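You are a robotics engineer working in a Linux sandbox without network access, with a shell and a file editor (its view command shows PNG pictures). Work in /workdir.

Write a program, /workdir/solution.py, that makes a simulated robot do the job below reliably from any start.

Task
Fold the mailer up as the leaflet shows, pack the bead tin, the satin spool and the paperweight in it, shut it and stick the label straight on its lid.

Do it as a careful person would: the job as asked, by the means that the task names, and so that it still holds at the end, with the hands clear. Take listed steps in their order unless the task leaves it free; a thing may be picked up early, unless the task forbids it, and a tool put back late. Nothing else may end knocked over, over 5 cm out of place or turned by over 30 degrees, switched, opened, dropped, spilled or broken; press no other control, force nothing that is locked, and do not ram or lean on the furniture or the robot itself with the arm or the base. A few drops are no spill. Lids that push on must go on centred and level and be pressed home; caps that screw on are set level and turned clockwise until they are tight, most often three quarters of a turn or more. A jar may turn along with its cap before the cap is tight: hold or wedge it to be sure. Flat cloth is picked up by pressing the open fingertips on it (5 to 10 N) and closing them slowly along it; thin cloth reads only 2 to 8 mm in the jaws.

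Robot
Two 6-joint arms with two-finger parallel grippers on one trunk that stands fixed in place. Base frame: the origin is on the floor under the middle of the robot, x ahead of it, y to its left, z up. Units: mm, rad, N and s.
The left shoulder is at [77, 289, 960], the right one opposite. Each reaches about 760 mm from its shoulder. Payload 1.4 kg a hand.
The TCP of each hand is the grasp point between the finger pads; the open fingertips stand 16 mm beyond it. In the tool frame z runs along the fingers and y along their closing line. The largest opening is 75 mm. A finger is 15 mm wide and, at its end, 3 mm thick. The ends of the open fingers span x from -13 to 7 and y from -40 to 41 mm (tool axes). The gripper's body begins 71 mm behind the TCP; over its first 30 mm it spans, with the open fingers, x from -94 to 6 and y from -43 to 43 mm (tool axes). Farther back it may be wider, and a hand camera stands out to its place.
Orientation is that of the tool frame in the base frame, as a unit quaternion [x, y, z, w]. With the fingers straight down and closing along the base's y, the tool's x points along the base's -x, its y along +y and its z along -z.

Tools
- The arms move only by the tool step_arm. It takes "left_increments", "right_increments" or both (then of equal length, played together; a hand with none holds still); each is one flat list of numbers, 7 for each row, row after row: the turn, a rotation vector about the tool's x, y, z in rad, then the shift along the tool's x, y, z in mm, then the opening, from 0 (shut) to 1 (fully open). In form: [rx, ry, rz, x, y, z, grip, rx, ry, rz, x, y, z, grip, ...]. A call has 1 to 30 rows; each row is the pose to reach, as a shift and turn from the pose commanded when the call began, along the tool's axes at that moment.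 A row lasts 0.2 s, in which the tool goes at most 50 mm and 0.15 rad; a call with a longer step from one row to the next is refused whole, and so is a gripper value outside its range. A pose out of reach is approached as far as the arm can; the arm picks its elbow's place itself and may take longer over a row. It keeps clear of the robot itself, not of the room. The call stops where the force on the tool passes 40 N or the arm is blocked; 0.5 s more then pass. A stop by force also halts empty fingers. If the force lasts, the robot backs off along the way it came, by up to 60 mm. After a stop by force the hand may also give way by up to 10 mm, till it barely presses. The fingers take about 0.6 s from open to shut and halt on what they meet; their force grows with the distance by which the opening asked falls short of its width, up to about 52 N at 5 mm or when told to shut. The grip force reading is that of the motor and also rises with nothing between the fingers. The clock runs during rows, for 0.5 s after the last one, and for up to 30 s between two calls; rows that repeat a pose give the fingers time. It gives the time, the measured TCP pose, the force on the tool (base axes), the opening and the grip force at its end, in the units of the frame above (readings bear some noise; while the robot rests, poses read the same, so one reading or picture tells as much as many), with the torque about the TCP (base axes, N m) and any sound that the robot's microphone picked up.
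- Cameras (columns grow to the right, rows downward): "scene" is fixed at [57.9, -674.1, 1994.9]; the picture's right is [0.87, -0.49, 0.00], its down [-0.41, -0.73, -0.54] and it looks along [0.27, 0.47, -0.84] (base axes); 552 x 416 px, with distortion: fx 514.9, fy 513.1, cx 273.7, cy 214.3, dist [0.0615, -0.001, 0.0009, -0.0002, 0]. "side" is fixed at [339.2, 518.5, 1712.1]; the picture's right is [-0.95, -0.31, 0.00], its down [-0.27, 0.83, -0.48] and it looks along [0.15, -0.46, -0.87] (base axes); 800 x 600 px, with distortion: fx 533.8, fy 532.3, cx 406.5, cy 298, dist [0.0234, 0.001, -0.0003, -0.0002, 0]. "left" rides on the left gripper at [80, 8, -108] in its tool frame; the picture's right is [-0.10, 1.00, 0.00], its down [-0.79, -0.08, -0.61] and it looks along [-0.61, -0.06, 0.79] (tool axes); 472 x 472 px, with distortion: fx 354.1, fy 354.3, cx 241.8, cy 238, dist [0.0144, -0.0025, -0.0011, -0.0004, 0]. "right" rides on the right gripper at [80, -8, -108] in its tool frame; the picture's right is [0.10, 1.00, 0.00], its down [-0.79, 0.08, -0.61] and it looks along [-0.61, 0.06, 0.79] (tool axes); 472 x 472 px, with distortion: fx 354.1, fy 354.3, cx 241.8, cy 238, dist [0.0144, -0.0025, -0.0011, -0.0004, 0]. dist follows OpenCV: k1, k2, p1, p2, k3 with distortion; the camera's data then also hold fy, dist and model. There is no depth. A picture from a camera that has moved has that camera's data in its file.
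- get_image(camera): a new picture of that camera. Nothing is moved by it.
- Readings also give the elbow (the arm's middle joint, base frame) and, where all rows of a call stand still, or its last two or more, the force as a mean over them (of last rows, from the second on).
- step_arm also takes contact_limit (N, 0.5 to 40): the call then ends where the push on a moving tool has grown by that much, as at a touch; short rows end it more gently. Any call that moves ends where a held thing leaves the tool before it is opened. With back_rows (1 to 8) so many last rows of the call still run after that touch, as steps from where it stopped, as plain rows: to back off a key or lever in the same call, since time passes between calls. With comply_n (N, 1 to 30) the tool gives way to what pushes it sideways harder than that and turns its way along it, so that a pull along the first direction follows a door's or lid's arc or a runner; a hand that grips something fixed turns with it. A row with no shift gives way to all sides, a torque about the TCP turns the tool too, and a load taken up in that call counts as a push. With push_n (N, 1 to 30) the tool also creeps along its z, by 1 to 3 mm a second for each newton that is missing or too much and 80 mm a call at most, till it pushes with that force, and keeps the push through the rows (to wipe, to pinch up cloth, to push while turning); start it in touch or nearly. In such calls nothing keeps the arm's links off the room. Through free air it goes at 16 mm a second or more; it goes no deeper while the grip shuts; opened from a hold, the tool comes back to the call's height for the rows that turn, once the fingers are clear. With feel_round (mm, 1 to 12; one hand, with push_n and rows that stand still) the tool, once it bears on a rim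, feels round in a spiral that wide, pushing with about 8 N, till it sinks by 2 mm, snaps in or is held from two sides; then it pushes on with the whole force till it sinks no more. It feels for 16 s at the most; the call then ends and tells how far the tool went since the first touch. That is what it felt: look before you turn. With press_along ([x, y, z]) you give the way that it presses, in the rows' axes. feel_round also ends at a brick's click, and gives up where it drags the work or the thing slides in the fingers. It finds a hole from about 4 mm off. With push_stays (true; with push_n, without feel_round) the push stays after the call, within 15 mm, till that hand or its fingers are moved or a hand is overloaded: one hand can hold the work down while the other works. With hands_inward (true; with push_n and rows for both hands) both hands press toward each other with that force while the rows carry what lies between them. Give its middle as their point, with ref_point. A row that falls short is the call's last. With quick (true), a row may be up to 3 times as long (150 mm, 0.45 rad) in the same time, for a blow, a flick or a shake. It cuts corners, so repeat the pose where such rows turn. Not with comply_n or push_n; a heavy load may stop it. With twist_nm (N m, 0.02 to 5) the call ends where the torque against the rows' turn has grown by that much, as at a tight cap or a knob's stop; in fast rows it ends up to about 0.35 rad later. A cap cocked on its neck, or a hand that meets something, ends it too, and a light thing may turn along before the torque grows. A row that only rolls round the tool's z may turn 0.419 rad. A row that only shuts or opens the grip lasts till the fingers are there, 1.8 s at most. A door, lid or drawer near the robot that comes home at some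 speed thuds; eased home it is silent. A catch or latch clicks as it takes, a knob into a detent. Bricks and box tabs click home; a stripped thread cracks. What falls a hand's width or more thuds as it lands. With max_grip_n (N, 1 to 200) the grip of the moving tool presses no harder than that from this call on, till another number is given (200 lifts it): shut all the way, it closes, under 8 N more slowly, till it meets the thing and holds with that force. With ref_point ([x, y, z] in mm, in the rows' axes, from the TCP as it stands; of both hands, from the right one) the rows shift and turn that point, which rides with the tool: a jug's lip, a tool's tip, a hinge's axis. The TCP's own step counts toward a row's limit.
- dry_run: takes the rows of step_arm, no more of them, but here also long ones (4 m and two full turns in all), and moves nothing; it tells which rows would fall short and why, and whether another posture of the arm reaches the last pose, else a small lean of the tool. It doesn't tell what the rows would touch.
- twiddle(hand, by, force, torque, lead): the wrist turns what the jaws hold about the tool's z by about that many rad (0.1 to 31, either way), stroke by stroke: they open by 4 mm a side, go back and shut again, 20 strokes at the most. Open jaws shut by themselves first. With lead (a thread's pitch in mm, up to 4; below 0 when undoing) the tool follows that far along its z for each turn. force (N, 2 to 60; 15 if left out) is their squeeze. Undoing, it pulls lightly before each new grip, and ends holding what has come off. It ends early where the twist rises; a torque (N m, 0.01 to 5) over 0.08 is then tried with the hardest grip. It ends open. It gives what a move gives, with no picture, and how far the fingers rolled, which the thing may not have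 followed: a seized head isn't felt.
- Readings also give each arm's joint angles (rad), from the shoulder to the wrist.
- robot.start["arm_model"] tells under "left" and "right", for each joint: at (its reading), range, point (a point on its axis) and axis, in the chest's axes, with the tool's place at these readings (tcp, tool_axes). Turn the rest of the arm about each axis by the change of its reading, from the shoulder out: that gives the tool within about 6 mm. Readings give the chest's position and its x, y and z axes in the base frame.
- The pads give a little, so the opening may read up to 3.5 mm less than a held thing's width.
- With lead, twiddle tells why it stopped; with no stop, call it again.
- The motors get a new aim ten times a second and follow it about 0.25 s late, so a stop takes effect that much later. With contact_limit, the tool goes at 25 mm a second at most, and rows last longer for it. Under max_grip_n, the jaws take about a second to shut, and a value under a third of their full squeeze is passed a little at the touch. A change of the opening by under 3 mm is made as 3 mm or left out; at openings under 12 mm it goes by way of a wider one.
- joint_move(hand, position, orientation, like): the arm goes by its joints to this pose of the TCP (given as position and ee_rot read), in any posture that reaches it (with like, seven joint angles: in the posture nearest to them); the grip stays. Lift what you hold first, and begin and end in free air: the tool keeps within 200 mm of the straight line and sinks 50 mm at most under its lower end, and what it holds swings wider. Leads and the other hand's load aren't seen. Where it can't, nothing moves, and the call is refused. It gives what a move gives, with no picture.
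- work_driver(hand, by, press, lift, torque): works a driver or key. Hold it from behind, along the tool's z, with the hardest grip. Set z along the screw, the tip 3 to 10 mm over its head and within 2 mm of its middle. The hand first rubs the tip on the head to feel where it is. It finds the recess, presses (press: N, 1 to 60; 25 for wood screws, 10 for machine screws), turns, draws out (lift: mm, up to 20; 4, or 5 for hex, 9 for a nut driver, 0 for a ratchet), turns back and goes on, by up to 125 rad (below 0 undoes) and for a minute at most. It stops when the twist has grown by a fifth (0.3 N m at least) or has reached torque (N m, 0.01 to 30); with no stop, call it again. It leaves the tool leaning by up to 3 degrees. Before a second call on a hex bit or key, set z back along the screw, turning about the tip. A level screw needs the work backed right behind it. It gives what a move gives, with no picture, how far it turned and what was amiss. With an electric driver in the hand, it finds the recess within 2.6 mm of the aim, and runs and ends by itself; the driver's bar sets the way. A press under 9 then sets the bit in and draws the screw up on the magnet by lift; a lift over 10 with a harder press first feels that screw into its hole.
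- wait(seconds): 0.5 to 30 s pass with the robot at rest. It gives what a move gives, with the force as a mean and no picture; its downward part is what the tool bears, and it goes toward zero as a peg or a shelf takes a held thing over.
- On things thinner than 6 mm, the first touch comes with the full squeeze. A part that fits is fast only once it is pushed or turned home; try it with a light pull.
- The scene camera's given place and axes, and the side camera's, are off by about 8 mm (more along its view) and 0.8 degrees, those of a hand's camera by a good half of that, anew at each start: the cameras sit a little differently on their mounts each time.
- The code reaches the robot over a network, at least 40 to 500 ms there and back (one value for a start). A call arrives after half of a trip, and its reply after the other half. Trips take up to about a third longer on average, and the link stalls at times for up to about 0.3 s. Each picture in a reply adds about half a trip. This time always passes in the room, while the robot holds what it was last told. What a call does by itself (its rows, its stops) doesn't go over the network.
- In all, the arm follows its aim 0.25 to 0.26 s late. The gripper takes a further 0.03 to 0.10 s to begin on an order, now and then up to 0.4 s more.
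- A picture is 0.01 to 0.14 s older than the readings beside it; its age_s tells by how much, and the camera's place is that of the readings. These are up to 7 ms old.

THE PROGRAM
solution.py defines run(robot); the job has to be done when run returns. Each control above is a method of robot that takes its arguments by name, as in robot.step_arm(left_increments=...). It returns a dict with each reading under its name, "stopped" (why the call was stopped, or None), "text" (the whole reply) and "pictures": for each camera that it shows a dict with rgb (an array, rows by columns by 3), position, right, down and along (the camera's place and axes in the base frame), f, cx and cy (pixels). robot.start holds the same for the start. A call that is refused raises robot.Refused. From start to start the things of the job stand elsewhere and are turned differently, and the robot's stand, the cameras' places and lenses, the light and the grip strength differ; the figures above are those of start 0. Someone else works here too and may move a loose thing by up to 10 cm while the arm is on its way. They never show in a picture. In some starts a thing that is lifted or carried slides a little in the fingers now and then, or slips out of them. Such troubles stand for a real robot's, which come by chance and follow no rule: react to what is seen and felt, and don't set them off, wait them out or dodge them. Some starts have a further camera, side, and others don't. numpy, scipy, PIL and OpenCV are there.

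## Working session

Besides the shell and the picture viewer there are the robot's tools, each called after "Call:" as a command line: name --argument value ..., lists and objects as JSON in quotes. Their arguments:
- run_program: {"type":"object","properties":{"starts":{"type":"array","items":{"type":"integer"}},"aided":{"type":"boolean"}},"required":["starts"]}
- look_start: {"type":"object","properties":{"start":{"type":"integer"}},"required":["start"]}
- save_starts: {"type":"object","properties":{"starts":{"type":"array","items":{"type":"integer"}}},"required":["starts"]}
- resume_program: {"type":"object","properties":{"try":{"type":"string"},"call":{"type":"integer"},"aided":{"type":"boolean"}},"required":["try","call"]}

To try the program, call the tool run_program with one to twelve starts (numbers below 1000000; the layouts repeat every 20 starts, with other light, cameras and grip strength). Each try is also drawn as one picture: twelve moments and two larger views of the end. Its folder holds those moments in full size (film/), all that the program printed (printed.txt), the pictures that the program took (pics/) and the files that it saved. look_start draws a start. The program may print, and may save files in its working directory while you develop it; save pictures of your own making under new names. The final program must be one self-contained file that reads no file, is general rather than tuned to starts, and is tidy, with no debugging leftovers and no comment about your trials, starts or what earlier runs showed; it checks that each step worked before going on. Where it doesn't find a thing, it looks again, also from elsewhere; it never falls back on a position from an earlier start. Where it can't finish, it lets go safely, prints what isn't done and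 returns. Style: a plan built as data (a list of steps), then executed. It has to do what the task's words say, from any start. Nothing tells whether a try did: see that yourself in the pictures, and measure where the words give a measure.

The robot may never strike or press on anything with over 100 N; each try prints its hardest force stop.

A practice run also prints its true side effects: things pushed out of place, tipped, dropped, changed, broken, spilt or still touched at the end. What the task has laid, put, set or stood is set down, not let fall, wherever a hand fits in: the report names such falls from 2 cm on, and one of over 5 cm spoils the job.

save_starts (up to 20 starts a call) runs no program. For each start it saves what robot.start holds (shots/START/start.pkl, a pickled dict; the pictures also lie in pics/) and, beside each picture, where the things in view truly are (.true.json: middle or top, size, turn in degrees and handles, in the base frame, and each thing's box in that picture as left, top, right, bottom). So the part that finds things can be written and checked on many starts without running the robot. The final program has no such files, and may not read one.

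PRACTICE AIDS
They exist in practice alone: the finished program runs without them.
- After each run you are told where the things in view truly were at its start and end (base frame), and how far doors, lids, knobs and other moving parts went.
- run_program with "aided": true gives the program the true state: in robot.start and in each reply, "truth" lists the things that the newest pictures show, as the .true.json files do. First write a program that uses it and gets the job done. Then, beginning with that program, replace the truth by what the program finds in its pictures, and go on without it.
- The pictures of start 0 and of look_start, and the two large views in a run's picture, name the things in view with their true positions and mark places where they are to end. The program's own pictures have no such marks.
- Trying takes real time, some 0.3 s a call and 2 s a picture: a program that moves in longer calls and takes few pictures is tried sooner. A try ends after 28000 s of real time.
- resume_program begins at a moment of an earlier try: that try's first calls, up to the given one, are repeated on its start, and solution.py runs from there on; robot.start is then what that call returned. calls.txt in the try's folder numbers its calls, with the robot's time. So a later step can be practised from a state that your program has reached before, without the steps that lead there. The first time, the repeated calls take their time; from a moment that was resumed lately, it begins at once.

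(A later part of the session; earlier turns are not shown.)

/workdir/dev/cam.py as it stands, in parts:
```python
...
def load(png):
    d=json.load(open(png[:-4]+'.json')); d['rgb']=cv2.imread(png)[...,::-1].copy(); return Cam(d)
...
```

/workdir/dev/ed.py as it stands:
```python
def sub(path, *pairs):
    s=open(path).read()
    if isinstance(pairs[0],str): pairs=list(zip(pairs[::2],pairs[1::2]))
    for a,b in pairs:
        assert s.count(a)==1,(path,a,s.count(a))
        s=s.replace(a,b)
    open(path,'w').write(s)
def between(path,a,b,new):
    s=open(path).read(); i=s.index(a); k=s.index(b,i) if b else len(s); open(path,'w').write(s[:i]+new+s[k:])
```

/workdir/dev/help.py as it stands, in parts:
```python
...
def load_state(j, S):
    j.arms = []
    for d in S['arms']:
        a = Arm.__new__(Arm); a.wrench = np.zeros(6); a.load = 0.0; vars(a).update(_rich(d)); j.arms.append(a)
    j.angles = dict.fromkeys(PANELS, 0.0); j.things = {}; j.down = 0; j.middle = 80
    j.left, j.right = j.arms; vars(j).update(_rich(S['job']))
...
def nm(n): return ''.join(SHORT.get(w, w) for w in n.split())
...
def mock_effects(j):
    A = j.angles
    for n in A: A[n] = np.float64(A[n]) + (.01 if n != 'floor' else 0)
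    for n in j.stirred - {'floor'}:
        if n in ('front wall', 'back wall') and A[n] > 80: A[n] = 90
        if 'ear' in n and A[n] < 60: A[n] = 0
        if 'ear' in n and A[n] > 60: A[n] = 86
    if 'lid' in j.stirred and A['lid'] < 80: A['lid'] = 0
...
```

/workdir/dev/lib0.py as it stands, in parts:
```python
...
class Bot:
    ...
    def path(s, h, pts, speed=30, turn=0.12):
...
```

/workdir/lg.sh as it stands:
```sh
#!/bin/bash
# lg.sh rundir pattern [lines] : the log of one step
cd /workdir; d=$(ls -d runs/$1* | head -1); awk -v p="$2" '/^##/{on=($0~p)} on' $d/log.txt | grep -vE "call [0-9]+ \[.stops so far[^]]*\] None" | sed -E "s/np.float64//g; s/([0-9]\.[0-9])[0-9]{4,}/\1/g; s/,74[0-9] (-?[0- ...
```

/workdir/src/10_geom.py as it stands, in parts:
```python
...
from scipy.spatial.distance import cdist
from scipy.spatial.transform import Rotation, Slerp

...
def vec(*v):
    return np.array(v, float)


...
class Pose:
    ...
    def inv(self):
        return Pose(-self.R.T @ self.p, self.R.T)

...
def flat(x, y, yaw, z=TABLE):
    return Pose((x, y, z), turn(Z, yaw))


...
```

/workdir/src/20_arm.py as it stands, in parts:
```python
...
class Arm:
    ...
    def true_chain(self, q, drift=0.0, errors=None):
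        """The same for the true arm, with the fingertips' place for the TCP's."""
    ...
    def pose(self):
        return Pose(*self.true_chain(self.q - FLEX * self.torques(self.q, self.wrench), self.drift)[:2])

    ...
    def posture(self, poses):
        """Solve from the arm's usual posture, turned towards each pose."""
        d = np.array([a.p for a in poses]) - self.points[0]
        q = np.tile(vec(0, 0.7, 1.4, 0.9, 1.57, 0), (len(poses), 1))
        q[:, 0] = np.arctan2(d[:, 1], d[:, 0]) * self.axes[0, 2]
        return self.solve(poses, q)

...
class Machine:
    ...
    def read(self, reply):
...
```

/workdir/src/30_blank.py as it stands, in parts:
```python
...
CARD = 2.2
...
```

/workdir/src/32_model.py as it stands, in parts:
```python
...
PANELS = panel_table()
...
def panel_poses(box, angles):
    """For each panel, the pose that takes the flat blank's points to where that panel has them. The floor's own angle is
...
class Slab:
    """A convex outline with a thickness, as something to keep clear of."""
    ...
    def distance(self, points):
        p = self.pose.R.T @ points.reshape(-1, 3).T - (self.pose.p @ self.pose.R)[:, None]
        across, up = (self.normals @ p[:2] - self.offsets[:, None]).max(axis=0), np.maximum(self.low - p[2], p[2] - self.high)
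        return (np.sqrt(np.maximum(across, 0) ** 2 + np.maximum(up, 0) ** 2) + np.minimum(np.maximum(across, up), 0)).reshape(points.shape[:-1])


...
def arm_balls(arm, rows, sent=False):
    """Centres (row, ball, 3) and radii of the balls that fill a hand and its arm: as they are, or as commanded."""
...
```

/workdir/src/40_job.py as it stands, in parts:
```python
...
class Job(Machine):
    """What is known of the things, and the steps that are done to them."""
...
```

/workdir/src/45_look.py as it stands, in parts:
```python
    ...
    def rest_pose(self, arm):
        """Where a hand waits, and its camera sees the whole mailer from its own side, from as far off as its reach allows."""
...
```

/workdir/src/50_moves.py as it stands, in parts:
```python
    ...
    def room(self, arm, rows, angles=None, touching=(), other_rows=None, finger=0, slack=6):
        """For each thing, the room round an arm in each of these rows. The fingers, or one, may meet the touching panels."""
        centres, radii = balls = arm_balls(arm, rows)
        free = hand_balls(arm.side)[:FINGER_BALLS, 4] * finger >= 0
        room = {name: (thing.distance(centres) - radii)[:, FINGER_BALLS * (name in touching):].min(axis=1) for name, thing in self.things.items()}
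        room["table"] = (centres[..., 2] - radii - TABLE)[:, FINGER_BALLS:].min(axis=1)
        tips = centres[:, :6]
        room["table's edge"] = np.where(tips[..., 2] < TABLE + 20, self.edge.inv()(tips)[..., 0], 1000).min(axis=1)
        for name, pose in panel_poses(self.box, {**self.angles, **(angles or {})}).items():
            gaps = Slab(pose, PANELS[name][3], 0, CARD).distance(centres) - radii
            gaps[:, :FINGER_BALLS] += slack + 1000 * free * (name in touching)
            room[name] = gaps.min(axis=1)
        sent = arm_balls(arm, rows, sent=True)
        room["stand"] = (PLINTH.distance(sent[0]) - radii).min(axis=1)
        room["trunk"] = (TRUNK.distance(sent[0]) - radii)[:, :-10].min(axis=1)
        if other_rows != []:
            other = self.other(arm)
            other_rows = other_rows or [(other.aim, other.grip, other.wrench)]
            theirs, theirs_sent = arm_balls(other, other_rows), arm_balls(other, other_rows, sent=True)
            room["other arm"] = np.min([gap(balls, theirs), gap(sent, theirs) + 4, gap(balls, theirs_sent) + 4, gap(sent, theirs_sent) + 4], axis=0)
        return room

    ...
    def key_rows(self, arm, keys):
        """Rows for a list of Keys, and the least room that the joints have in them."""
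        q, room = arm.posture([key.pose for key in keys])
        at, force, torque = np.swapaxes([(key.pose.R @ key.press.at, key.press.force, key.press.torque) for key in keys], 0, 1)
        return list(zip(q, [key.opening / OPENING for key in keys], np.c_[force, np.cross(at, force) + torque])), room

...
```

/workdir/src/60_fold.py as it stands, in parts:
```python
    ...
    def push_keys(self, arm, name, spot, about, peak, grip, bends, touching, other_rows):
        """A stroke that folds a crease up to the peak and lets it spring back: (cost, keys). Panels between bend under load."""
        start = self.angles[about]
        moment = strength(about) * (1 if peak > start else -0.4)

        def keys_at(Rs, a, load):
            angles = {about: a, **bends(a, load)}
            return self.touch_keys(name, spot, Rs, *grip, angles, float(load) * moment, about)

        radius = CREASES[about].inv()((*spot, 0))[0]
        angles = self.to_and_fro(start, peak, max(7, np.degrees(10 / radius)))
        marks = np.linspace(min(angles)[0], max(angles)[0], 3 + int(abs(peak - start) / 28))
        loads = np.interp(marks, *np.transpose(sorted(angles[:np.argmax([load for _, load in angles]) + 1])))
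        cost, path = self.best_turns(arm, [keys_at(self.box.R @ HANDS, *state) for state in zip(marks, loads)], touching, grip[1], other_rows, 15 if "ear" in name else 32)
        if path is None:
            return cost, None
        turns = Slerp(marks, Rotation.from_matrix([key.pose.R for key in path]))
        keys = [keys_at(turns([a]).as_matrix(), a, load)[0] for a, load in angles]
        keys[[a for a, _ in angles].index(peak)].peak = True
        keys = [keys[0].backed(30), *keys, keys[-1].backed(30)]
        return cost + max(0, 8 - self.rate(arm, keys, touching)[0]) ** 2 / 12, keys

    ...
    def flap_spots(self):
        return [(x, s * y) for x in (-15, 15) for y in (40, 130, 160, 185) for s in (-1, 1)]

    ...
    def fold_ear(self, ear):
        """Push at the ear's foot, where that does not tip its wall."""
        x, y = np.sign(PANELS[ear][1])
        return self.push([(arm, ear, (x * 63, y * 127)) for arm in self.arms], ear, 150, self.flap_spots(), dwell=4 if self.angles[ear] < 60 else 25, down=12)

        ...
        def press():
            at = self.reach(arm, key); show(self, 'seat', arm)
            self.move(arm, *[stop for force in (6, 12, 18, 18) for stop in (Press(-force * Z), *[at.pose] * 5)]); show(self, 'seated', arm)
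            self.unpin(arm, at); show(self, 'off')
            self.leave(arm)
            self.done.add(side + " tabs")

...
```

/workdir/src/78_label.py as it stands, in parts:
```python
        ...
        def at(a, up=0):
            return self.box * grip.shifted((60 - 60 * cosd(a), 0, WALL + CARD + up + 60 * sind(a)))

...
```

```bash
cd /workdir && cat > dev/grid.py <<'E'
# grid.py 'expr' 'angles' xs ys yaws : cost of a way at places
import sys,pickle,os,glob
os.makedirs('/tmp/grid',exist_ok=True); src=''.join(open(f).read() for f in sorted(glob.glob('/workdir/src/[0-8]*.py')))+open('/workdir/dev/help.py').read()
os.chdir('/tmp/grid'); exec(compile(src,'lib.py','exec'))
LOGS=[]
def LOG(*a): LOGS.append(a)
j=Job.__new__(Job); load_state(j,pickle.load(open(glob.glob('/workdir/runs/087_start26/ck_5.pkl')[0],'rb'))); j.tries=Counter()
j.things={}; j.edge=flat(100,0,0); j.angles=dict.fromkeys(PANELS,0.0); names={nm(n):n for n in PANELS}
for w in sys.argv[2].split(): k,v=w.split('='); j.angles[names[k]]=float(v)
xs,ys,yaws=[eval(a) for a in sys.argv[3:6]]
print(sys.argv[1],'| columns: x',xs,'by yaw',yaws)
for y in ys:
    row=[]
    for x in xs:
        cs=[]
        for yaw in yaws:
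            j.box=flat(x,y,yaw); LOGS.clear()
            for a in j.arms: a.aim=a.posture([j.rest_pose(a)])[0][0]
            c=eval(sys.argv[1]); c=c[0] if isinstance(c,tuple) else c
            cs.append('%3.0f'%min(c,99))
            if os.environ.get('V'): print(*LOGS[-int(os.environ['V']):],sep='\n')
        row.append(' '.join(cs))
    print('%4d'%y,' | '.join(row),flush=True)
E
python3 - <<'E'
import sys; sys.path.insert(0,'dev')
from ed import *
sub('src/60_fold.py','(x * 63, y * 127)','(x * 67, y * 127)')
E
export OMP_NUM_THREADS=1 OPENBLAS_NUM_THREADS=1
(time python3 dev/grid.py 'j.fold_ear("right back ear")' 'fw=88 bw=90 lid=2 Rbe=-20 Lbe=-20 Rfe=-15' '(365,390,415)' '(-40,40,120,200)' '(-30,-15,0,15,30)') > /tmp/g1.txt 2>&1 &
(time python3 dev/grid.py 'j.fold_ear("left back ear")' 'fw=88 bw=88 lid=2 Rbe=86 Lbe=-20 Rfe=-15' '(365,390,415)' '(-40,40,120,200)' '(-30,-15,0,15,30)') > /tmp/g2.txt 2>&1; wait; cat /tmp/g1.txt /tmp/g2.txt
```

```text
j.fold_ear("right back ear") | columns: x (365, 390, 415) by yaw (-30, -15, 0, 15, 30)
 -40  14  10  10  48  99 |  13  10  47  25  44 |  12  10  99  99  99
  40  18  10  10  99  45 |  15  10  10  38  99 |  11  10  17  40  99
 120  18  11  10  99  99 |  12  11  10  39  99 |  10  11  99  99  99
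 200  26  11  10  38  98 |  14  10  11  99  99 |  14  11  10  99  99

real	2m51.598s
user	2m26.102s
sys	0m21.674s
j.fold_ear("left back ear") | columns: x (365, 390, 415) by yaw (-30, -15, 0, 15, 30)
 -40  99  53  12  11  33 |  99  52  12   9  33 |  99  55  13   9   9
  40  55  40  13  13  11 |  99  52  13  12  12 |  99  55  13  12   9
 120  99  99  99  12  15 |  65  36  13   8  14 |  69  66  99  13  13
 200  19  99   6   7   8 |  99  18   6   7  13 |  69  99  99  13  13

real	2m22.105s
user	2m2.577s
sys	0m15.232s
```

```bash
cd /workdir && export OMP_NUM_THREADS=1 OPENBLAS_NUM_THREADS=1
V=1 python3 dev/grid.py 'j.fold_ear("right back ear")' 'fw=88 bw=90 lid=2 Rbe=-20 Lbe=-20 Rfe=-15' '(390,)' '(40,200)' '(-15,0)' | sed 's/np.float64//g' | cut -c1-250 &
V=1 python3 dev/grid.py 'j.fold_ear("left back ear")' 'fw=88 bw=88 lid=2 Rbe=86 Lbe=-20 Rfe=-15' '(390,)' '(40,200)' '(15,25)' | sed 's/np.float64//g'| cut -c1-250; wait; grep -h "push .* back ear" runs/087*/log.txt | sed 's/np.float64//g' | cut -c1-200 | head -30
```

```text
j.fold_ear("left back ear") | columns: x (390,) by yaw (15, 25)
('  push', 'left back ear', 150, [(12.0), inf], (12.312332749120953), ('left back ear', (0, 0), (13.570042534650533)), ('left', ((0.04258198169809013), 'left lid wing'), 'slant', [26, 13, 2, 2, 1, 1, 1, 2]))
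('  push', 'left back ear', 150, [(9.3), inf], (9.625611136271228), ('left back ear', (0, 0), (13.459079702456549)), ('left', ((5.94719717774592), 'left lid wing'), 'slant', [19, 6, 2, 2, 1, 2, 1, 2]))
  40  12  10
('  push', 'left back ear', 150, [(7.0), inf], (7.440402389875835), ('left back ear', (0, 0), (13.184826621700111)), ('left', ((5.91847820154624), 'left lid wing'), 'slant', [9, 6, 2, 2, 1, 1, 1, 2]))
('  push', 'left back ear', 150, [(7.3), inf], (7.725651738198153), ('left back ear', (0, 0), (13.049690168603028)), ('left', ((5.918536935389078), 'left lid wing'), 'slant', [9, 6, 2, 2, 1, 1, 1, 2]))
 200   7   8
j.fold_ear("right back ear") | columns: x (390,) by yaw (-15, 0)
('  push', 'right back ear', 150, [inf, (9.2)], (9.562450671319633), ('right back ear', (0, 0), (13.45494935592534)), ('right', ((2.361174625805557), 'right lid wing'), 'slant', [26, 11, 2, 2, 2, 2, 1, 2]))
('  push', 'right back ear', 150, [inf, (10.1)], (10.377262654324849), ('right back ear', (0, 0), (13.454952491930044)), ('right', ((2.3611523353095905), 'right lid wing'), 'slant', [26, 11, 2, 2, 2, 2, 1, 2]))
  40  10  10
('  push', 'right back ear', 150, [(28.0), (9.9)], (10.436298671543312), ('right back ear', (0, 0), (12.689466215126266)), ('right', ((4.432388352637714), 'right lid wing'), 'slant', [1, 2, 2, 1, 1, 2, 1, 1]))
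('  push', 'right back ear', 150, [(992.8), (11.1)], (11.447897545368107), ('right back ear', (0, 0), (13.454954606344081)), ('right', ((2.3611511297639396), 'right lid wing'), 'slant', [26, 11, 2, 2, 2, 2, 1, 2]))
 200  10  11
  push right back ear 150 [inf, (7.6)] 8.611341886734172 ('right back ear', (0, 0), (11.452124613912797)) ('right', ((8.539707358349279), 'front wall'), 'slant', [6, 2, 2, 2, 1, 1, 1, 2])
  push right back ear 150 [inf, (4.9)] 5.813549228372337 ('right back ear', (0, 0), (11.797090145004983)) ('right', ((11.924767194327309), 'right lid wing'), 'slant', [9, 2, 2, 2, 1, 1, 1, 2])
  push left back ear 150 [(19.9), inf] 20.47784666741709 ('left back ear', (0, 0), (12.695532347234634)) ('left', ((-0.11358468657513754), 'feeder'), 'slant', [35, 1, 5, 2, 1, 1, 1, 2])
  push left back ear 150 [(980.9), inf] 981.5067676848629 ('left back ear', (0, 0), (12.418550394099617)) False
  push left back ear 150 [(11.2), inf] 11.73963877805329 ('left back ear', (0, 0), (12.617950890952757)) ('left', ((3.098724851401613), 'left lid wing'), 'slant', [10, 5, 2, 7, 2, 2, 2, 6])
  push left back ear 150 [(10.4), inf] 10.936746593651463 ('left back ear', (0, 0), (12.79160700083377)) ('left', ((4.3667342190726455), 'left lid wing'), 'slant', [10, 6, 2, 7, 2, 2, 2, 6])
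  push left back ear 150 [(7.7), (34.9)] 7.735147957143101 ('left back ear', (0, 0), (14.838559532579747)) ('left', ((2.013848003818392), 'feeder'), 'slant', [17, 6, 5, 10, 4])
  push back wall 95 [(2.4), (1.3), inf, (982.3), (13.9), (1012.0)] 5.2279662715846005 ('lid', (0, 0), (7.163463346607141)) ('left', ((25.130107157006115), 'left back ear'), 'slant', [8, 7, 0])
  push back wall 95 [(2.0), (1.0), (976.5), (979.1), (979.6), (1006.3)] 15.01522506903364 ('lid', (0, 0), (-0.7685938188803201)) ('left', ((25.330954528987785), 'left back ear'), 'slant', [7, 8])
  push back wall 95 [(2.0), (1.0), (35.1), (978.9), (979.6), (1005.9)] 14.567784185359216 ('lid', (0, 0), (-0.4990890680749631)) ('left', ((25.132073032999568), 'left back ear'), 'slant', [7, 8])
  push right back ear 150 [(62.7), (15.6)] 16.207122707753605 ('right back ear', (0, 0), (12.56902070202817)) ('right', ((3.8018628482772563), 'right inner wall'), 'slant', [26, 2, 2, 2, 2, 2, 2, 2])
  push right back ear 150 [(76.3), (25.0)] 25.474246175861477 ('right back ear', (0, 0), (12.766271541603325)) ('right', ((-1.271805100103295), 'right lid wing'), 'slant', [25, 45, 10, 2, 2, 2, 2, 2])
  push right back ear 150 [(15.7), (13.0)] 13.244951063659219 ('right back ear', (0, 0), (13.940743827810282)) ('right', ((3.4456416486109713), 'right lid wing'), 'slant', [2, 1, 1, 2, 1, 2])
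  push right back ear 150 [(15.8), (13.2)] 13.452473471753944 ('right back ear', (0, 0), (13.922799813739474)) ('right', ((3.3244489170116953), 'right lid wing'), 'slant', [2, 1, 1, 2, 1, 2])
  push left back ear 150 [(24.3), inf] 24.62992783127615 ('left back ear', (0, 0), (13.24788114909252)) ('left', ((-2.591937651723809), 'left lid wing'), 'slant', [47, 11, 2, 2, 1, 2, 1, 2])
  push left back ear 150 [(987.8), inf] 988.2016995423159 ('left back ear', (0, 0), (13.02683486332122)) False
  push left back ear 150 [(18.8), inf] 19.374721962282376 ('left back ear', (0, 0), (12.4812211329237)) ('left', ((-2.5919675213731477), 'left lid wing'), 'slant', [41, 11, 2, 2, 1, 1, 1, 2])
  push left back ear 150 [(19.0), inf] 19.5783057895974 ('left back ear', (0, 0), (12.496085647305003)) ('left', ((-2.6716883578031236), 'left lid wing'), 'slant', [42, 11, 2, 2, 1, 1, 1, 2])
  push right back ear 150 [(44.4), (14.3)] 15.12893791470515 ('right back ear', (0, 0), (11.916117960533327)) ('right', ((3.541930339520409), 'right lid wing'), 'slant', [13, 2, 2, 2, 2, 2, 2, 2])
  push right back ear 150 [(94.2), (12.7)] 13.627471641617905 ('right back ear', (0, 0), (11.732070908796361)) ('right', ((5.302614153643322), 'right inner wall'), 'slant', [13, 1, 2, 2, 1, 2, 1, 2])
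  push left back ear 150 [(982.6), inf] 983.300498262037 ('left back ear', (0, 0), (12.17709250537552)) False
  push left back ear 150 [(981.2), inf] 981.6629904324508 ('left back ear', (0, 0), (13.11645558110288)) False
  push left back ear 150 [(11.6), inf] 12.362805905746532 ('left back ear', (0, 0), (12.18338494748673)) ('left', ((4.473188407312676), 'left lid wing'), 'slant', [5, 2, 2, 2, 1, 1, 1, 2])
  push left back ear 150 [(11.3), inf] 12.035138728348084 ('left back ear', (0, 0), (12.039170007410835)) ('left', ((4.39551249367139), 'left lid wing'), 'slant', [5, 2, 2, 2, 1, 1, 1, 2])
  push right back ear 150 [(53.1), (17.2)] 18.20124036783342 ('right back ear', (0, 0), (11.602653656621833)) ('right', ((1.9358274573023273), 'front wall'), 'slant', [27, 2, 2, 1, 1, 2, 1, 2])
  push right back ear 150 [(1000.9), (35.9)] 36.74741231086371 ('right back ear', (0, 0), (11.800436800259577)) ('right', ((-6.647419423651984), 'paperweight'), 'slant', [26, 2, 2, 1, 1, 2, 1, 1])
  push left back ear 150 [(979.4), inf] 980.159903941832 ('left back ear', (0, 0), (12.182161808151715)) False
  push left back ear 150 [(979.5), inf] 979.9736865820155 ('left back ear', (0, 0), (12.78727745263023)) False
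  push left back ear 150 [(10.2), inf] 10.919482176837402 ('left back ear', (0, 0), (12.309784005156331)) ('left', ((5.94732847624984), 'left lid wing'), 'slant', [10, 2, 2, 2, 1, 1, 1, 2])
  push left back ear 150 [(11.7), inf] 12.494175980742057 ('left back ear', (0, 0), (11.999264853236436)) ('left', ((3.6141487261876364), 'feeder'), 'slant', [5, 2, 2, 2, 1, 1, 1, 2])
```

```bash
cd /workdir && export OMP_NUM_THREADS=1 OPENBLAS_NUM_THREADS=1
python3 - <<'E'
import sys; sys.path.insert(0,'dev')
from ed import *
sub('src/60_fold.py','self.flap_spots(), dwell=4 if','self.flap_spots(), ((0, 0), (56, 1), (56, -1)), dwell=4 if')
E
V=1 python3 dev/grid.py 'j.fold_ear("right back ear")' 'fw=88 bw=90 lid=2 Rbe=-20 Lbe=-20 Rfe=-15' '(390,)' '(40,200)' '(-15,0)' | sed 's/np.float64//g' | cut -c1-250 &
V=1 python3 dev/grid.py 'j.fold_ear("left back ear")' 'fw=88 bw=88 lid=2 Rbe=86 Lbe=-20 Rfe=-15' '(390,)' '(40,200)' '(15,25)' | sed 's/np.float64//g'| cut -c1-250; wait
```

```text
j.fold_ear("left back ear") | columns: x (390,) by yaw (15, 25)
('  push', 'left back ear', 150, [(12.0), (14.3), (25.1), inf, (139.7), (244.3)], (12.312332749120953), ('left back ear', (0, 0), (13.570042534650533)), ('left', ((0.04258198169809013), 'left lid wing'), 'slant', [26, 13, 2, 2, 1, 1, 1, 2]))
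('  push', 'left back ear', 150, [(9.3), (19.3), (40.1), inf, (187.7), (1040.7)], (9.625611136271228), ('left back ear', (0, 0), (13.459079702456549)), ('left', ((5.94719717774592), 'left lid wing'), 'slant', [19, 6, 2, 2, 1, 2, 1, 2]))
  40  12  10
('  push', 'left back ear', 150, [(7.0), (14.1), (12.9), inf, inf, inf], (7.440402389875835), ('left back ear', (0, 0), (13.184826621700111)), ('left', ((5.91847820154624), 'left lid wing'), 'slant', [9, 6, 2, 2, 1, 1, 1, 2]))
('  push', 'left back ear', 150, [(7.3), (19.2), (17.3), inf, inf, inf], (7.725651738198153), ('left back ear', (0, 0), (13.049690168603028)), ('left', ((5.918536935389078), 'left lid wing'), 'slant', [9, 6, 2, 2, 1, 1, 1, 2]))
 200   7   8
j.fold_ear("right back ear") | columns: x (390,) by yaw (-15, 0)
('  push', 'right back ear', 150, [inf, (123.5), (102.0), (9.2), (24.3), (18.5)], (9.562450671319633), ('right back ear', (0, 0), (13.45494935592534)), ('right', ((2.361174625805557), 'right lid wing'), 'slant', [26, 11, 2, 2, 2, 2, 1, 2]))
('  push', 'right back ear', 150, [inf, (206.3), (150.8), (10.1), (984.9), (16.0)], (10.377262654324849), ('right back ear', (0, 0), (13.454952491930044)), ('right', ((2.3611523353095905), 'right lid wing'), 'slant', [26, 11, 2, 2, 2, 2, 1, 2]))
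  40  10  10
('  push', 'right back ear', 150, [(28.0), (990.6), (34.7), (9.9), (27.6), (14.4)], (10.436298671543312), ('right back ear', (0, 0), (12.689466215126266)), ('right', ((4.432388352637714), 'right lid wing'), 'slant', [1, 2, 2, 1, 1, 2, 1, 1]))
('  push', 'right back ear', 150, [(992.8), (46.5), (51.2), (11.1), (25.9), (14.6)], (11.447897545368107), ('right back ear', (0, 0), (13.454954606344081)), ('right', ((2.3611511297639396), 'right lid wing'), 'slant', [26, 11, 2, 2, 2, 2, 1, 2]))
 200  10  11
```

```bash
cd /workdir && export OMP_NUM_THREADS=1 OPENBLAS_NUM_THREADS=1
python3 - <<'E'
import sys; sys.path.insert(0,'dev')
from ed import *
sub('src/60_fold.py','self.flap_spots(), ((0, 0), (56, 1), (56, -1)), dwell=4 if','self.flap_spots(), dwell=4 if')
sub('dev/grid.py',"xs,ys,yaws=","""def detail(cost,arm,keys,*things):
    B=j.box.inv()
    for k in keys:
        P=B*k.pose; rows,jr=j.key_rows(arm,[k]); c,r=arm_balls(arm,rows); out=[]
        for t in things:
            d=Slab(panel_poses(j.box,{**j.angles,**(k.angles or {})})[t],PANELS[t][3],0,CARD).distance(c)[0]-r; out.append((round(d.min()),int(d.argmin())))
        print([round(v) for v in (k.angles or {}).values()],P.p.round(),'z',P.R[:,2].round(1),'x',P.R[:,0].round(1),'at',k.press.at.round(),round(jr[0],2),out)
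    return cost
xs,ys,yaws=""")
E
python3 dev/grid.py '(lambda c,k:detail(c,j.right,k,"right lid wing"))(*j.push_keys(j.right,"right back ear",(67,-127),"right back ear",150,(0,0),lambda a,l:{},["right back ear"],[]))' 'fw=88 bw=90 lid=2 Rbe=-20 Lbe=-20 Rfe=-15' '(390,)' '(40,)' '(-15,)'; ./lg.sh 087_start23 'back ear' 30
```

```text
(lambda c,k:detail(c,j.right,k,"right lid wing"))(*j.push_keys(j.right,"right back ear",(67,-127),"right back ear",150,(0,0),lambda a,l:{},["right back ear"],[])) | columns: x (390,) by yaw (-15,)
[-34] [  94. -129.   39.] z [-0.3  0.5 -0.8] x [0.1 0.9 0.5] at [0. 0. 0.] 0.25 [(43, 39)]
[-34] [  86. -114.   14.] z [-0.3  0.5 -0.8] x [0.1 0.9 0.5] at [-10.  -4.  -5.] 0.2 [(30, 39)]
[-22] [  77. -121.   14.] z [-0.3  0.5 -0.8] x [0.1 0.9 0.5] at [-9. -4. -4.] 0.21 [(30, 39)]
[-11] [  67. -125.   14.] z [-0.3  0.5 -0.8] x [0.1 0.9 0.5] at [-7. -3. -2.] 0.21 [(31, 39)]
[1] [  61. -127.   14.] z [-0.1  0.5 -0.8] x [-0.2  0.8  0.5] at [  6.  -8. -21.] 0.34 [(2, 45)]
[12] [  53. -128.   14.] z [ 0.   0.6 -0.8] x [-0.4  0.8  0.5] at [  6.  -7. -14.] 0.48 [(18, 45)]
[24] [  43. -126.   14.] z [ 0.   0.6 -0.8] x [-0.4  0.8  0.5] at [ 6. -4. -6.] 0.47 [(25, 45)]
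[35] [  35. -123.   14.] z [ 0.   0.6 -0.8] x [-0.4  0.8  0.5] at [ 6. -3. -1.] 0.45 [(27, 41)]
[47] [  28. -119.   14.] z [ 0.1  0.5 -0.8] x [-0.4  0.8  0.4] at [ 6. -3. -1.] 0.36 [(18, 41)]
[58] [  22. -113.   14.] z [ 0.3  0.5 -0.8] x [-0.4  0.8  0.3] at [ 6. -3. -0.] 0.29 [(21, 41)]
[70] [  17. -106.   14.] z [ 0.3  0.5 -0.8] x [-0.4  0.8  0.3] at [ 6. -1. -0.] 0.26 [(22, 41)]
[81] [ 13. -98.  14.] z [ 0.3  0.5 -0.8] x [-0.4  0.8  0.3] at [ 6.  3. -0.] 0.23 [(22, 50)]
[93] [ 11. -90.  14.] z [ 0.3  0.5 -0.8] x [-0.4  0.8  0.3] at [6. 3. 0.] 0.21 [(21, 50)]
[104] [ 11. -81.  14.] z [ 0.3  0.5 -0.8] x [-0.4  0.8  0.3] at [6. 3. 0.] 0.18 [(18, 50)]
[116] [ 13. -72.  14.] z [ 0.3  0.5 -0.8] x [-0.4  0.8  0.3] at [ 6.  3. -0.] 0.17 [(14, 38)]
[127] [ 17. -64.  14.] z [ 0.3  0.5 -0.8] x [-0.4  0.8  0.3] at [ 6.  3. -0.] 0.16 [(8, 38)]
[139] [ 23. -56.  14.] z [ 0.4  0.5 -0.7] x [-0.5  0.8  0.3] at [6. 3. 0.] 0.13 [(16, 38)]
[150] [ 30. -50.  14.] z [ 0.5  0.5 -0.6] x [-0.5  0.8  0.3] at [0. 3. 0.] 0.13 [(20, 35)]
[136] [ 21. -57.  14.] z [ 0.4  0.5 -0.8] x [-0.5  0.8  0.3] at [6. 3. 0.] 0.13 [(14, 38)]
[122] [ 15. -67.  14.] z [ 0.3  0.5 -0.8] x [-0.4  0.8  0.3] at [ 6.  3. -0.] 0.16 [(11, 38)]
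[108] [ 12. -77.  14.] z [ 0.3  0.5 -0.8] x [-0.4  0.8  0.3] at [6. 3. 0.] 0.18 [(17, 38)]
[95] [ 11. -88.  14.] z [ 0.3  0.5 -0.8] x [-0.4  0.8  0.3] at [6. 3. 0.] 0.2 [(20, 50)]
[81] [ 13. -98.  14.] z [ 0.3  0.5 -0.8] x [-0.4  0.8  0.3] at [ 6.  3. -0.] 0.23 [(22, 50)]
[67] [  18. -108.   14.] z [ 0.3  0.5 -0.8] x [-0.4  0.8  0.3] at [ 6. -1. -0.] 0.26 [(22, 41)]
[67] [   9. -122.   39.] z [ 0.3  0.5 -0.8] x [-0.4  0.8  0.3] at [0. 0. 0.] 0.29 [(34, 41)]
  40   9
## fold in the right back ear 0 call 253
 pin left [-15. 185. 3.8] 60.0 [-0.5 -0.8 -0.3] [0.1 0.2 -1. ] twist 0.83 (25, 'front wall')
 push right back ear 150 [(44.4), (14.3)] 15.1 ('right back ear', (0, 0), (11.9)) ('right', ((3.5), 'right lid wing'), 'slant', [13, 2, 2, 2, 2, 2, 2, 2])
 option [383. 120.] 0 15.1
 best_key 1.2 left [-55.5 47.2 42.4] [-0. -1. 0.3 -1. 0. -0. 0. -0.3 -1. ]
 shift [383. 120.] 0 drag 1
258 pinched l at[-56.2 45.5 41.8] err[-0.6 0.8 -0.6] felt[0.1 0.1 0.4] op2.4 | M371,128 -27 fw=87.5
259 dragged l at[-59.7 15.7 42.2] err[-0.4 0.3 -0.2] felt[-0.1 0.2 0.5] op2.4 | M381,122 -1 bw=87.9
 state fw=86 bw=88 lid=12 Lfe=-5 Lbe=-22 Rfe=-12 Rbe=-21
 pin left [-15. 185. 3.8] 60.0 [-0.5 -0.8 -0.3] [0.1 0.2 -1. ] twist 0.86 (25, 'front wall')
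 push right back ear 150 [(94.2), (12.7)] 13.6 ('right back ear', (0, 0), (11.7)) ('right', ((5.3), 'right inner wall'), 'slant', [13, 1, 2, 2, 1, 2, 1, 2])
270 pin l at[-14. 182.5 6.7] err[1. -2.5 3. ] felt[0.6 0.4 -14.8] op59.8 | M381,122 -1 
272 [-23] r at[79.2 -121.6 8.7] err[-0.5 -1.8 -0.5] felt[0. 0.2 -0. ] | M381,122 -1 
280 [150] r at[32.8 -50.5 12.5] err[5.7 -0.1 4. ] felt[1. 1. -0.4] | M381,122 -1 bw=84.6 Rbe=151.7
282 off | M381,122 -1 Rbe=88.6
 state fw=85 bw=84 lid=13 Lfe=-5 Lbe=-22 Rfe=-12 Rbe=89
## fold in the left back ear 0 call 290
 pin right [15. -185. 2.2] 60.0 [-0.5 0.9 0. ] [0. 0. -1.] twist 0.89 (30, 'right lid wing')
 push left back ear 150 [(982.6), inf] 983.3 ('left back ear', (0, 0), (12.1)) False
 option [383. 120.] 0 983.3
 pin right [-15. -185. 3.8] 60.0 [-0.5 0.8 0.3] [-0.1 0.2 -1. ] twist 0.79 (44, 'board')
 push left back ear 150 [(981.2), inf] 981.6 ('left back ear', (0, 0), (13.1)) False
 option [355. 130.] -10 981.7
 pin right [15. -130. 3.8] 60.0 [-0. 1. 0.3] [-0. 0.3 -1. ] twist 0.75 (20, 'lid')
 push left back ear 150 [(11.6), inf] 12.3 ('left back ear', (0, 0), (12.1)) ('left', ((4.4), 'left lid wing'), 'slant', [5, 2, 2, 2, 1, 1, 1, 2])
 option [400. 120.] 10 12.4
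 best_key 0.0 left [-56.9 -0. 42. ] [0. 1. 0. 1. -0. 0.1 0.1 0. -1. ]
 shift [400. 120.] 10 slide 0
 state fw=85 bw=84 lid=13 Lfe=-5 Lbe=-21 Rfe=-12 Rbe=88
 pin right [15. -185. 2.2] 60.0 [-0.5 0.9 0. ] [0. 0. -1.] twist 0.91 (30, 'right lid wing')
```

```bash
cd /workdir && export OMP_NUM_THREADS=1 OPENBLAS_NUM_THREADS=1
python3 - <<'E'
import sys; sys.path.insert(0,'dev')
from ed import *
sub('src/60_fold.py','3 + int(abs(peak - start) / 28))','3 + int(abs(peak - start) / (13 if "back ear" in name else 28)))')
E
python3 dev/grid.py '(lambda c,k:detail(c,j.right,k[:16],"right lid wing"))(*j.push_keys(j.right,"right back ear",(67,-127),"right back ear",150,(0,0),lambda a,l:{},["right back ear"],[]))' 'fw=88 bw=90 lid=2 Rbe=-20 Lbe=-20 Rfe=-15' '(390,)' '(40,)' '(-15,)' | cut -c1-120
V=1 python3 dev/grid.py 'j.fold_ear("right back ear")' 'fw=88 bw=90 lid=2 Rbe=-20 Lbe=-20 Rfe=-15' '(390,)' '(40,200)' '(-25,-12,0)' | sed 's/np.float64//g;s/\(\.[0-9]\)[0-9]*/\1/g' | cut -c1-150 &
V=1 python3 dev/grid.py 'j.fold_ear("left back ear")' 'fw=88 bw=88 lid=2 Rbe=86 Lbe=-20 Rfe=-15' '(390,)' '(40,200)' '(5,17,30)' | sed 's/np.float64//g;s/\(\.[0-9]\)[0-9]*/\1/g'| cut -c1-150; wait
```

```text
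(lambda c,k:detail(c,j.right,k[:16],"right lid wing"))(*j.push_keys(j.right,"right back ear",(67,-127),"right back ear",
[-34] [  99. -124.   39.] z [-0.5  0.3 -0.8] x [0.1 1.  0.3] at [0. 0. 0.] 0.16 [(51, 39)]
[-34] [  85. -115.   14.] z [-0.5  0.3 -0.8] x [0.1 1.  0.3] at [-9. -4. -4.] 0.22 [(36, 39)]
[-22] [  76. -121.   14.] z [-0.5  0.3 -0.8] x [0.1 1.  0.3] at [-8. -3. -3.] 0.23 [(30, 39)]
[-11] [  67. -125.   14.] z [-0.5  0.3 -0.8] x [0.1 1.  0.3] at [-7. -3. -1.] 0.23 [(24, 39)]
[1] [  57. -127.   14.] z [-0.3  0.4 -0.8] x [0.1 0.9 0.4] at [-7. -3. -1.] 0.21 [(27, 44)]
[12] [  52. -128.   14.] z [-0.1  0.5 -0.8] x [-0.3  0.8  0.5] at [  6.  -7. -15.] 0.41 [(5, 45)]
[24] [  43. -126.   14.] z [ 0.   0.6 -0.8] x [-0.4  0.8  0.5] at [ 6. -4. -6.] 0.47 [(25, 45)]
[35] [  36. -124.   14.] z [ 0.2  0.5 -0.8] x [-0.4  0.8  0.4] at [ 6. -4. -6.] 0.37 [(20, 41)]
[47] [  28. -119.   14.] z [ 0.3  0.5 -0.8] x [-0.4  0.8  0.3] at [ 6. -3. -3.] 0.31 [(20, 41)]
[58] [  22. -113.   14.] z [ 0.3  0.5 -0.8] x [-0.4  0.8  0.3] at [ 6. -3. -0.] 0.29 [(21, 41)]
[70] [  17. -106.   14.] z [ 0.3  0.5 -0.8] x [-0.4  0.8  0.3] at [ 6. -1. -0.] 0.26 [(22, 41)]
[81] [ 13. -98.  14.] z [ 0.3  0.5 -0.8] x [-0.4  0.8  0.3] at [ 6.  3. -0.] 0.23 [(22, 50)]
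[93] [ 11. -90.  14.] z [ 0.3  0.5 -0.8] x [-0.4  0.8  0.3] at [6. 3. 0.] 0.21 [(21, 50)]
[104] [ 11. -81.  14.] z [ 0.3  0.5 -0.8] x [-0.4  0.8  0.3] at [6. 3. 0.] 0.18 [(18, 50)]
[116] [ 13. -72.  14.] z [ 0.3  0.5 -0.8] x [-0.4  0.8  0.3] at [ 6.  3. -0.] 0.17 [(14, 38)]
[127] [ 17. -64.  14.] z [ 0.3  0.5 -0.8] x [-0.4  0.8  0.3] at [ 6.  3. -0.] 0.15 [(12, 38)]
  40   7
j.fold_ear("left back ear") | columns: x (390,) by yaw (5, 17, 30)
('  push', 'left back ear', 150, [(6.0), inf], (6.3), ('left back ear', (0, 0), (13.6)), ('left', ((5.9), 'left lid wing'), 'slant', [13, 6, 2, 2, 1, 
('  push', 'left back ear', 150, [(6.0), inf], (6.3), ('left back ear', (0, 0), (13.4)), ('left', ((5.9), 'left lid wing'), 'slant', [13, 6, 2, 2, 1, 
('  push', 'left back ear', 150, [(7.4), inf], (7.9), ('left back ear', (0, 0), (12.6)), ('left', ((5.8), 'stand'), 'slant', [2, 2, 1, 1, 1, 2, 1, 1])
  40   6   6   8
('  push', 'left back ear', 150, [(22.3), inf], (22.5), ('left back ear', (0, 0), (13.5)), ('left', ((-6.8), 'left lid wing'), 'slant', [26, 6, 2, 2, 
('  push', 'left back ear', 150, [(6.0), inf], (6.5), ('left back ear', (0, 0), (12.8)), ('left', ((5.8), 'left lid wing'), 'slant', [6, 2, 2, 2, 1, 1
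('  push', 'left back ear', 150, [(5.8), inf], (6.8), ('left back ear', (0, 0), (11.6)), ('left', ((5.9), 'left lid wing'), 'slant', [6, 2, 2, 2, 1, 1
 200  23   7   7
j.fold_ear("right back ear") | columns: x (390,) by yaw (-25, -12, 0)
('  push', 'right back ear', 150, [inf, (15.4)], (15.9), ('right back ear', (0, 0), (12.6)), ('right', ((-2.1), 'right lid wing'), 'slant', [1, 2, 8, 
('  push', 'right back ear', 150, [inf, (6.9)], (7.2), ('right back ear', (0, 0), (13.2)), ('right', ((4.3), 'right front ear'), 'slant', [13, 7, 2, 2
('  push', 'right back ear', 150, [inf, (6.9)], (7.2), ('right back ear', (0, 0), (13.2)), ('right', ((5.3), 'front wall'), 'slant', [26, 7, 2, 2, 1, 
  40  16   7   7
('  push', 'right back ear', 150, [(980.7), (15.1)], (15.7), ('right back ear', (0, 0), (12.5)), ('right', ((-2.1), 'right lid wing'), 'slant', [1, 2,
('  push', 'right back ear', 150, [(37.8), (15.4)], (15.9), ('right back ear', (0, 0), (12.6)), ('right', ((-2.1), 'right lid wing'), 'slant', [1, 2, 
('  push', 'right back ear', 150, [(991.9), (8.1)], (8.3), ('right back ear', (0, 0), (13.4)), ('right', ((4.3), 'right front ear'), 'slant', [23, 4, 
 200  16  16   8
```

```bash
cd /workdir && export OMP_NUM_THREADS=1 OPENBLAS_NUM_THREADS=1
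python3 - <<'E'
import sys; sys.path.insert(0,'dev')
from ed import *
sub('src/50_moves.py','''            gaps = Slab(pose, PANELS[name][3], 0, CARD).distance(centres) - radii
''','''            behind = 50 * (name.replace("lid wing", "back ear") in set(touching) - {name})     # an ear is pushed past its wing
            gaps = Slab(pose, PANELS[name][3], -behind, CARD).distance(centres) - radii
''')
sub('src/60_fold.py','(13 if "back ear" in name else 28)','(20 if "back ear" in name else 28)')
E
python3 dev/grid.py '(lambda c,k:detail(c,j.right,k[:16],"right lid wing"))(*j.push_keys(j.right,"right back ear",(67,-127),"right back ear",150,(0,0),lambda a,l:{},["right back ear"],[]))' 'fw=88 bw=90 lid=2 Rbe=-20 Lbe=-20 Rfe=-15' '(390,)' '(40,)' '(-15,)' | cut -c1-120
V=1 python3 dev/grid.py 'j.fold_ear("right back ear")' 'fw=88 bw=90 lid=2 Rbe=-20 Lbe=-20 Rfe=-15' '(390,)' '(40,200)' '(-25,-12,0)' | sed 's/np.float64//g;s/\(\.[0-9]\)[0-9]*/\1/g' | cut -c1-150 &
V=1 python3 dev/grid.py 'j.fold_ear("left back ear")' 'fw=88 bw=88 lid=2 Rbe=86 Lbe=-20 Rfe=-15' '(390,)' '(40,200)' '(5,17,30)' | sed 's/np.float64//g;s/\(\.[0-9]\)[0-9]*/\1/g'| cut -c1-150; wait
```

```text
(lambda c,k:detail(c,j.right,k[:16],"right lid wing"))(*j.push_keys(j.right,"right back ear",(67,-127),"right back ear",
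[-34] [  93. -136.   33.] z [-0.3  0.7 -0.6] x [-0.9 -0.4 -0. ] at [0. 0. 0.] 0.64 [(62, 11)]
[-34] [  85. -115.   14.] z [-0.3  0.7 -0.6] x [-0.9 -0.4 -0. ] at [  6.   2. -13.] 0.66 [(47, 41)]
[-22] [  76. -121.   14.] z [-0.3  0.7 -0.6] x [-0.9 -0.4 -0. ] at [ 6.  1. -6.] 0.66 [(43, 41)]
[-11] [  69. -125.   14.] z [-0.2  0.7 -0.7] x [-0.9 -0.4 -0.1] at [ 6.  4. -4.] 0.67 [(36, 41)]
[1] [  62. -127.   14.] z [-0.   0.8 -0.6] x [-0.9 -0.3 -0.3] at [  6.   6. -10.] 0.72 [(32, 38)]
[12] [  52. -128.   14.] z [ 0.   0.8 -0.6] x [-1.  -0.1 -0.1] at [ 6.  3. -2.] 0.73 [(32, 38)]
[24] [  44. -126.   14.] z [ 0.   0.8 -0.6] x [-1.  0. -0.] at [ 6.  3. -1.] 0.76 [(31, 41)]
[35] [  36. -124.   14.] z [ 0.2  0.7 -0.7] x [-1.   0.1 -0.2] at [ 6.  3. -1.] 0.68 [(26, 38)]
[47] [  28. -119.   14.] z [ 0.3  0.7 -0.6] x [-1.   0.2 -0.2] at [ 6.  3. -1.] 0.58 [(28, 35)]
[58] [  22. -113.   14.] z [ 0.3  0.7 -0.6] x [-0.9  0.4 -0. ] at [ 6.  3. -0.] 0.56 [(31, 38)]
[70] [  17. -106.   14.] z [ 0.3  0.6 -0.8] x [-0.8  0.6  0.1] at [ 6.  3. -0.] 0.58 [(21, 38)]
[81] [ 13. -98.  14.] z [ 0.3  0.5 -0.8] x [-0.7  0.7  0.2] at [ 6.  3. -0.] 0.53 [(17, 38)]
[93] [ 11. -90.  14.] z [ 0.3  0.5 -0.8] x [-0.5  0.8  0.3] at [6. 3. 0.] 0.26 [(21, 50)]
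[104] [ 11. -81.  14.] z [ 0.3  0.5 -0.8] x [-0.4  0.8  0.3] at [6. 3. 0.] 0.18 [(18, 50)]
[116] [ 13. -72.  14.] z [ 0.3  0.5 -0.8] x [-0.5  0.8  0.3] at [6. 3. 0.] 0.22 [(14, 38)]
[127] [ 18. -62.  14.] z [ 0.3  0.7 -0.7] x [-0.7  0.7  0.3] at [6. 3. 0.] 0.44 [(7, 50)]
  40   8
j.fold_ear("left back ear") | columns: x (390,) by yaw (5, 17, 30)
('  push', 'left back ear', 150, [(9.5), inf], (9.9), ('left back ear', (0, 0), (13.2)), ('left', ((5.9), 'left lid wing'), 'slant', [4, 2, 2, 2, 1, 1
('  push', 'left back ear', 150, [(9.3), inf], (9.7), ('left back ear', (0, 0), (13.2)), ('left', ((5.9), 'left lid wing'), 'slant', [4, 2, 2, 1, 1, 2
('  push', 'left back ear', 150, [(13.2), inf], (13.5), ('left back ear', (0, 0), (13.0)), ('left', ((1.1), 'stand'), 'slant', [4, 2, 1, 1, 1, 2, 1, 1
  40  10  10  14
('  push', 'left back ear', 150, [(15.7), inf], (15.9), ('left back ear', (0, 0), (13.6)), ('left', ((1.4), 'left lid wing'), 'slant', [40, 13, 2, 1, 
('  push', 'left back ear', 150, [(980.6), inf], (981.0), ('left back ear', (0, 0), (12.9)), np.False_)
('  push', 'left back ear', 150, [(9.7), inf], (10.5), ('left back ear', (0, 0), (11.7)), ('left', ((5.9), 'left lid wing'), 'slant', [4, 1, 2, 2, 1, 
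 200  16  99  11
j.fold_ear("right back ear") | columns: x (390,) by yaw (-25, -12, 0)
('  push', 'right back ear', 150, [inf, (9.5)], (9.9), ('right back ear', (0, 0), (12.9)), ('right', ((4.4), 'right lid wing'), 'slant', [1, 2, 2, 1, 
('  push', 'right back ear', 150, [inf, (7.8)], (8.3), ('right back ear', (0, 0), (12.9)), ('right', ((8.5), 'right inner wall'), 'slant', [1, 2, 2, 2
('  push', 'right back ear', 150, [inf, (8.7)], (9.1), ('right back ear', (0, 0), (12.9)), ('right', ((8.4), 'table'), 'slant', [24, 6, 2, 2, 1, 2, 1,
  40  10   8   9
('  push', 'right back ear', 150, [(1000.7), (28.7)], (29.3), ('right back ear', (0, 0), (12.5)), ('right', ((-7.4), 'right lid wing'), 'slant', [1, 2
('  push', 'right back ear', 150, [(120.6), (9.2)], (9.7), ('right back ear', (0, 0), (12.9)), ('right', ((4.4), 'right lid wing'), 'slant', [1, 2, 2,
('  push', 'right back ear', 150, [(162.4), (8.2)], (8.6), ('right back ear', (0, 0), (12.9)), ('right', ((6.9), 'right lid wing'), 'slant', [24, 6, 2
 200  29  10   9
```

```bash
cd /workdir && export OMP_NUM_THREADS=1 OPENBLAS_NUM_THREADS=1
python3 - <<'E'
import sys; sys.path.insert(0,'dev')
from ed import *
sub('src/60_fold.py','''        turns = Slerp(marks, Rotation.from_matrix([key.pose.R for key in path]))
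        keys = [keys_at(turns([a]).as_matrix(), a, load)[0] for a, load in angles]
''','''        joints = arm.posture([key.pose for key in path])[0].T
        keys = [keys_at(arm.true_chain(vec(*[np.interp(a, marks, q) for q in joints]))[1][None], a, load)[0] for a, load in angles]
''')
sub('src/10_geom.py','Rotation, Slerp','Rotation')
E
grep -n Slerp src/*
(python3 dev/grid.py 'j.fold_ear("right back ear")' 'fw=88 bw=90 lid=2 Rbe=-20 Lbe=-20 Rfe=-15' '(370,400)' '(-40,40,120,200)' '(-20,-10,0,10)') > /tmp/g1.txt 2>&1 &
(python3 dev/grid.py 'j.fold_ear("left back ear")' 'fw=88 bw=88 lid=2 Rbe=86 Lbe=-20 Rfe=-15' '(370,400)' '(-40,40,120,200)' '(0,10,20,30)') > /tmp/g2.txt 2>&1; wait; cat /tmp/g1.txt /tmp/g2.txt
(python3 dev/grid.py 'j.fold_ear("right front ear")' 'fw=88 bw=86 lid=2 Rbe=86 Lbe=86 Rfe=-15' '(370,400)' '(-40,40,120,200)' '(-15,0,15,30)') > /tmp/g1.txt 2>&1 &
(python3 dev/grid.py 'j.fold_ear("left front ear")' 'fw=86 bw=86 lid=2 Rbe=86 Lbe=86 Rfe=88 Lfe=-5' '(370,400)' '(-40,40,120,200)' '(-15,0,15,30)') > /tmp/g2.txt 2>&1; wait; cat /tmp/g1.txt /tmp/g2.txt
```

```text
j.fold_ear("right back ear") | columns: x (370, 400) by yaw (-20, -10, 0, 10)
 -40   9   9   9  99 |   9   9   9  99
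  40  11   8  99   9 |  10   8   9  82
 120  11  10  99   9 |  10   8   9  99
 200  10  10   9   9 |   9  10   9  82
j.fold_ear("left back ear") | columns: x (370, 400) by yaw (0, 10, 20, 30)
 -40  10  10  10  48 |  26  10   9  29
  40  99  10  10  13 |  26  10  10  10
 120  99  10  11  13 |  15  99  10  11
 200  14  24  11  99 |  99  14  11  11
j.fold_ear("right front ear") | columns: x (370, 400) by yaw (-15, 0, 15, 30)
 -40  14   4   3   3 |   6   4   3   3
  40  12   5   4   3 |   6   4   4   3
 120  15   6   4   3 |   6   5   4   3
 200  18   6   5   4 |   6   5   4   4
j.fold_ear("left front ear") | columns: x (370, 400) by yaw (-15, 0, 15, 30)
 -40   3   4   8  16 |   3   3   5   6
  40   3   4  14  16 |   3   4   5   7
 120   3   4   8  17 |   3   3   4   7
 200   3   3   5  24 |   3   3   4   7
```

```bash
cd /workdir && export OMP_NUM_THREADS=1 OPENBLAS_NUM_THREADS=1
(python3 dev/grid.py 'j.roll_side("right")' 'fw=88 bw=89 lid=2 Rbe=86 Lbe=86 Rfe=88 Lfe=88 Rwt=-4 Riw=35' '(350,370,390,410)' '(-40,40,120,200)' '(-20,-10,0,10,20)') > /tmp/g1.txt 2>&1 &
(python3 dev/grid.py 'j.roll_side("left")' 'fw=88 bw=89 lid=2 Rbe=90 Lbe=86 Rfe=90 Lfe=88 Lwt=-4 Liw=35 Row=90 Rwt=90 Riw=90' '(350,370,390,410)' '(-100,-20,60,140,200)' '(-20,-10,0,10,20)') > /tmp/g2.txt 2>&1; wait; cat /tmp/g1.txt /tmp/g2.txt; V=2 python3 dev/grid.py 'j.roll_side("right")' 'fw=88 bw=89 lid=2 Rbe=86 Lbe=86 Rfe=88 Lfe=88 Rwt=-4 Riw=35' '(385,)' '(40,200)' '(0,)' | sed 's/np.float64//g;s/\(\.[0-9]\)[0-9]*/\1/g' | cut -c1-250
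```

```text
j.roll_side("right") | columns: x (350, 370, 390, 410) by yaw (-20, -10, 0, 10, 20)
 -40  99  25  21  12   2 |  36  20  17   9   0 |  15  12  15   9   2 |   7   8  11   6  99
  40  99  19  27  21   9 |  99  12  24  20   7 |  17  12  18  16   7 |   9   6  14  12   6
 120  99  21  14  25  18 |  99  14  12  21  15 |  18   9  11  17  11 |   8   9   7  12   8
 200  99  23  15  12  15 |  99  12   9  10  13 |  20   6   9   7  10 |  16   6   9   7   8
j.roll_side("left") | columns: x (350, 370, 390, 410) by yaw (-20, -10, 0, 10, 20)
-100  20  16  13  14  99 |  18  16  16  13  99 |  15  16  15   9  21 |  13  16  12   9   8
 -20  10  22  22  16  99 |   9  22  18  16  99 |   7  23  16  16  23 |   7  20  16  13   9
  60   4  12  23  22  99 |   3  15  25  18  99 |   2  13  24  16  24 |   5  11  24  16   9
 140   1  13  22  29  99 |   4   7  13  23  99 |  99   5  15  23  24 |  99   4  13  20  15
 200  99  13  25  32  99 |  99   1  13  17  99 |  99   1   6  15  24 |  99   9   6  13  13
j.roll_side("right") | columns: x (385,) by yaw (0,)
('   pin', 'left', array([-55.5,  44.5,  43.5]), 22, array([ 0. ,  0.9, -0.5]), array([ 0. , -0.5, -0.9]), 'twist', 0.0, (-4, 'other arm'))
('  stroke', ['right inner wall', 'right wall top', 'right outer wall', 'right front ear', 'right back ear'], ((-3.5), 2), ((12.4), 'front wall'), [(18, 'front wall', 1), (20, 'front wall', 8), (12, 'front wall', 2), (11, 'front wall', 4), (10, 'tuck
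  40  20
('   pin', 'left', array([-55.5,  44.5,  43.5]), 22, array([ 0. ,  0.9, -0.5]), array([ 0. , -0.5, -0.9]), 'twist', 0.0, (8, 'tuck'))
('  stroke', ['right inner wall', 'right wall top', 'right outer wall', 'right front ear', 'right back ear'], ((6.8), 1), ((17.6), 'front wall'), [(18, 'front wall', 1), (20, 'front wall', 8), (16, 'tuck', 3), (13, 'tuck', 7), (12, 'front wall', 2), 
 200   9
```

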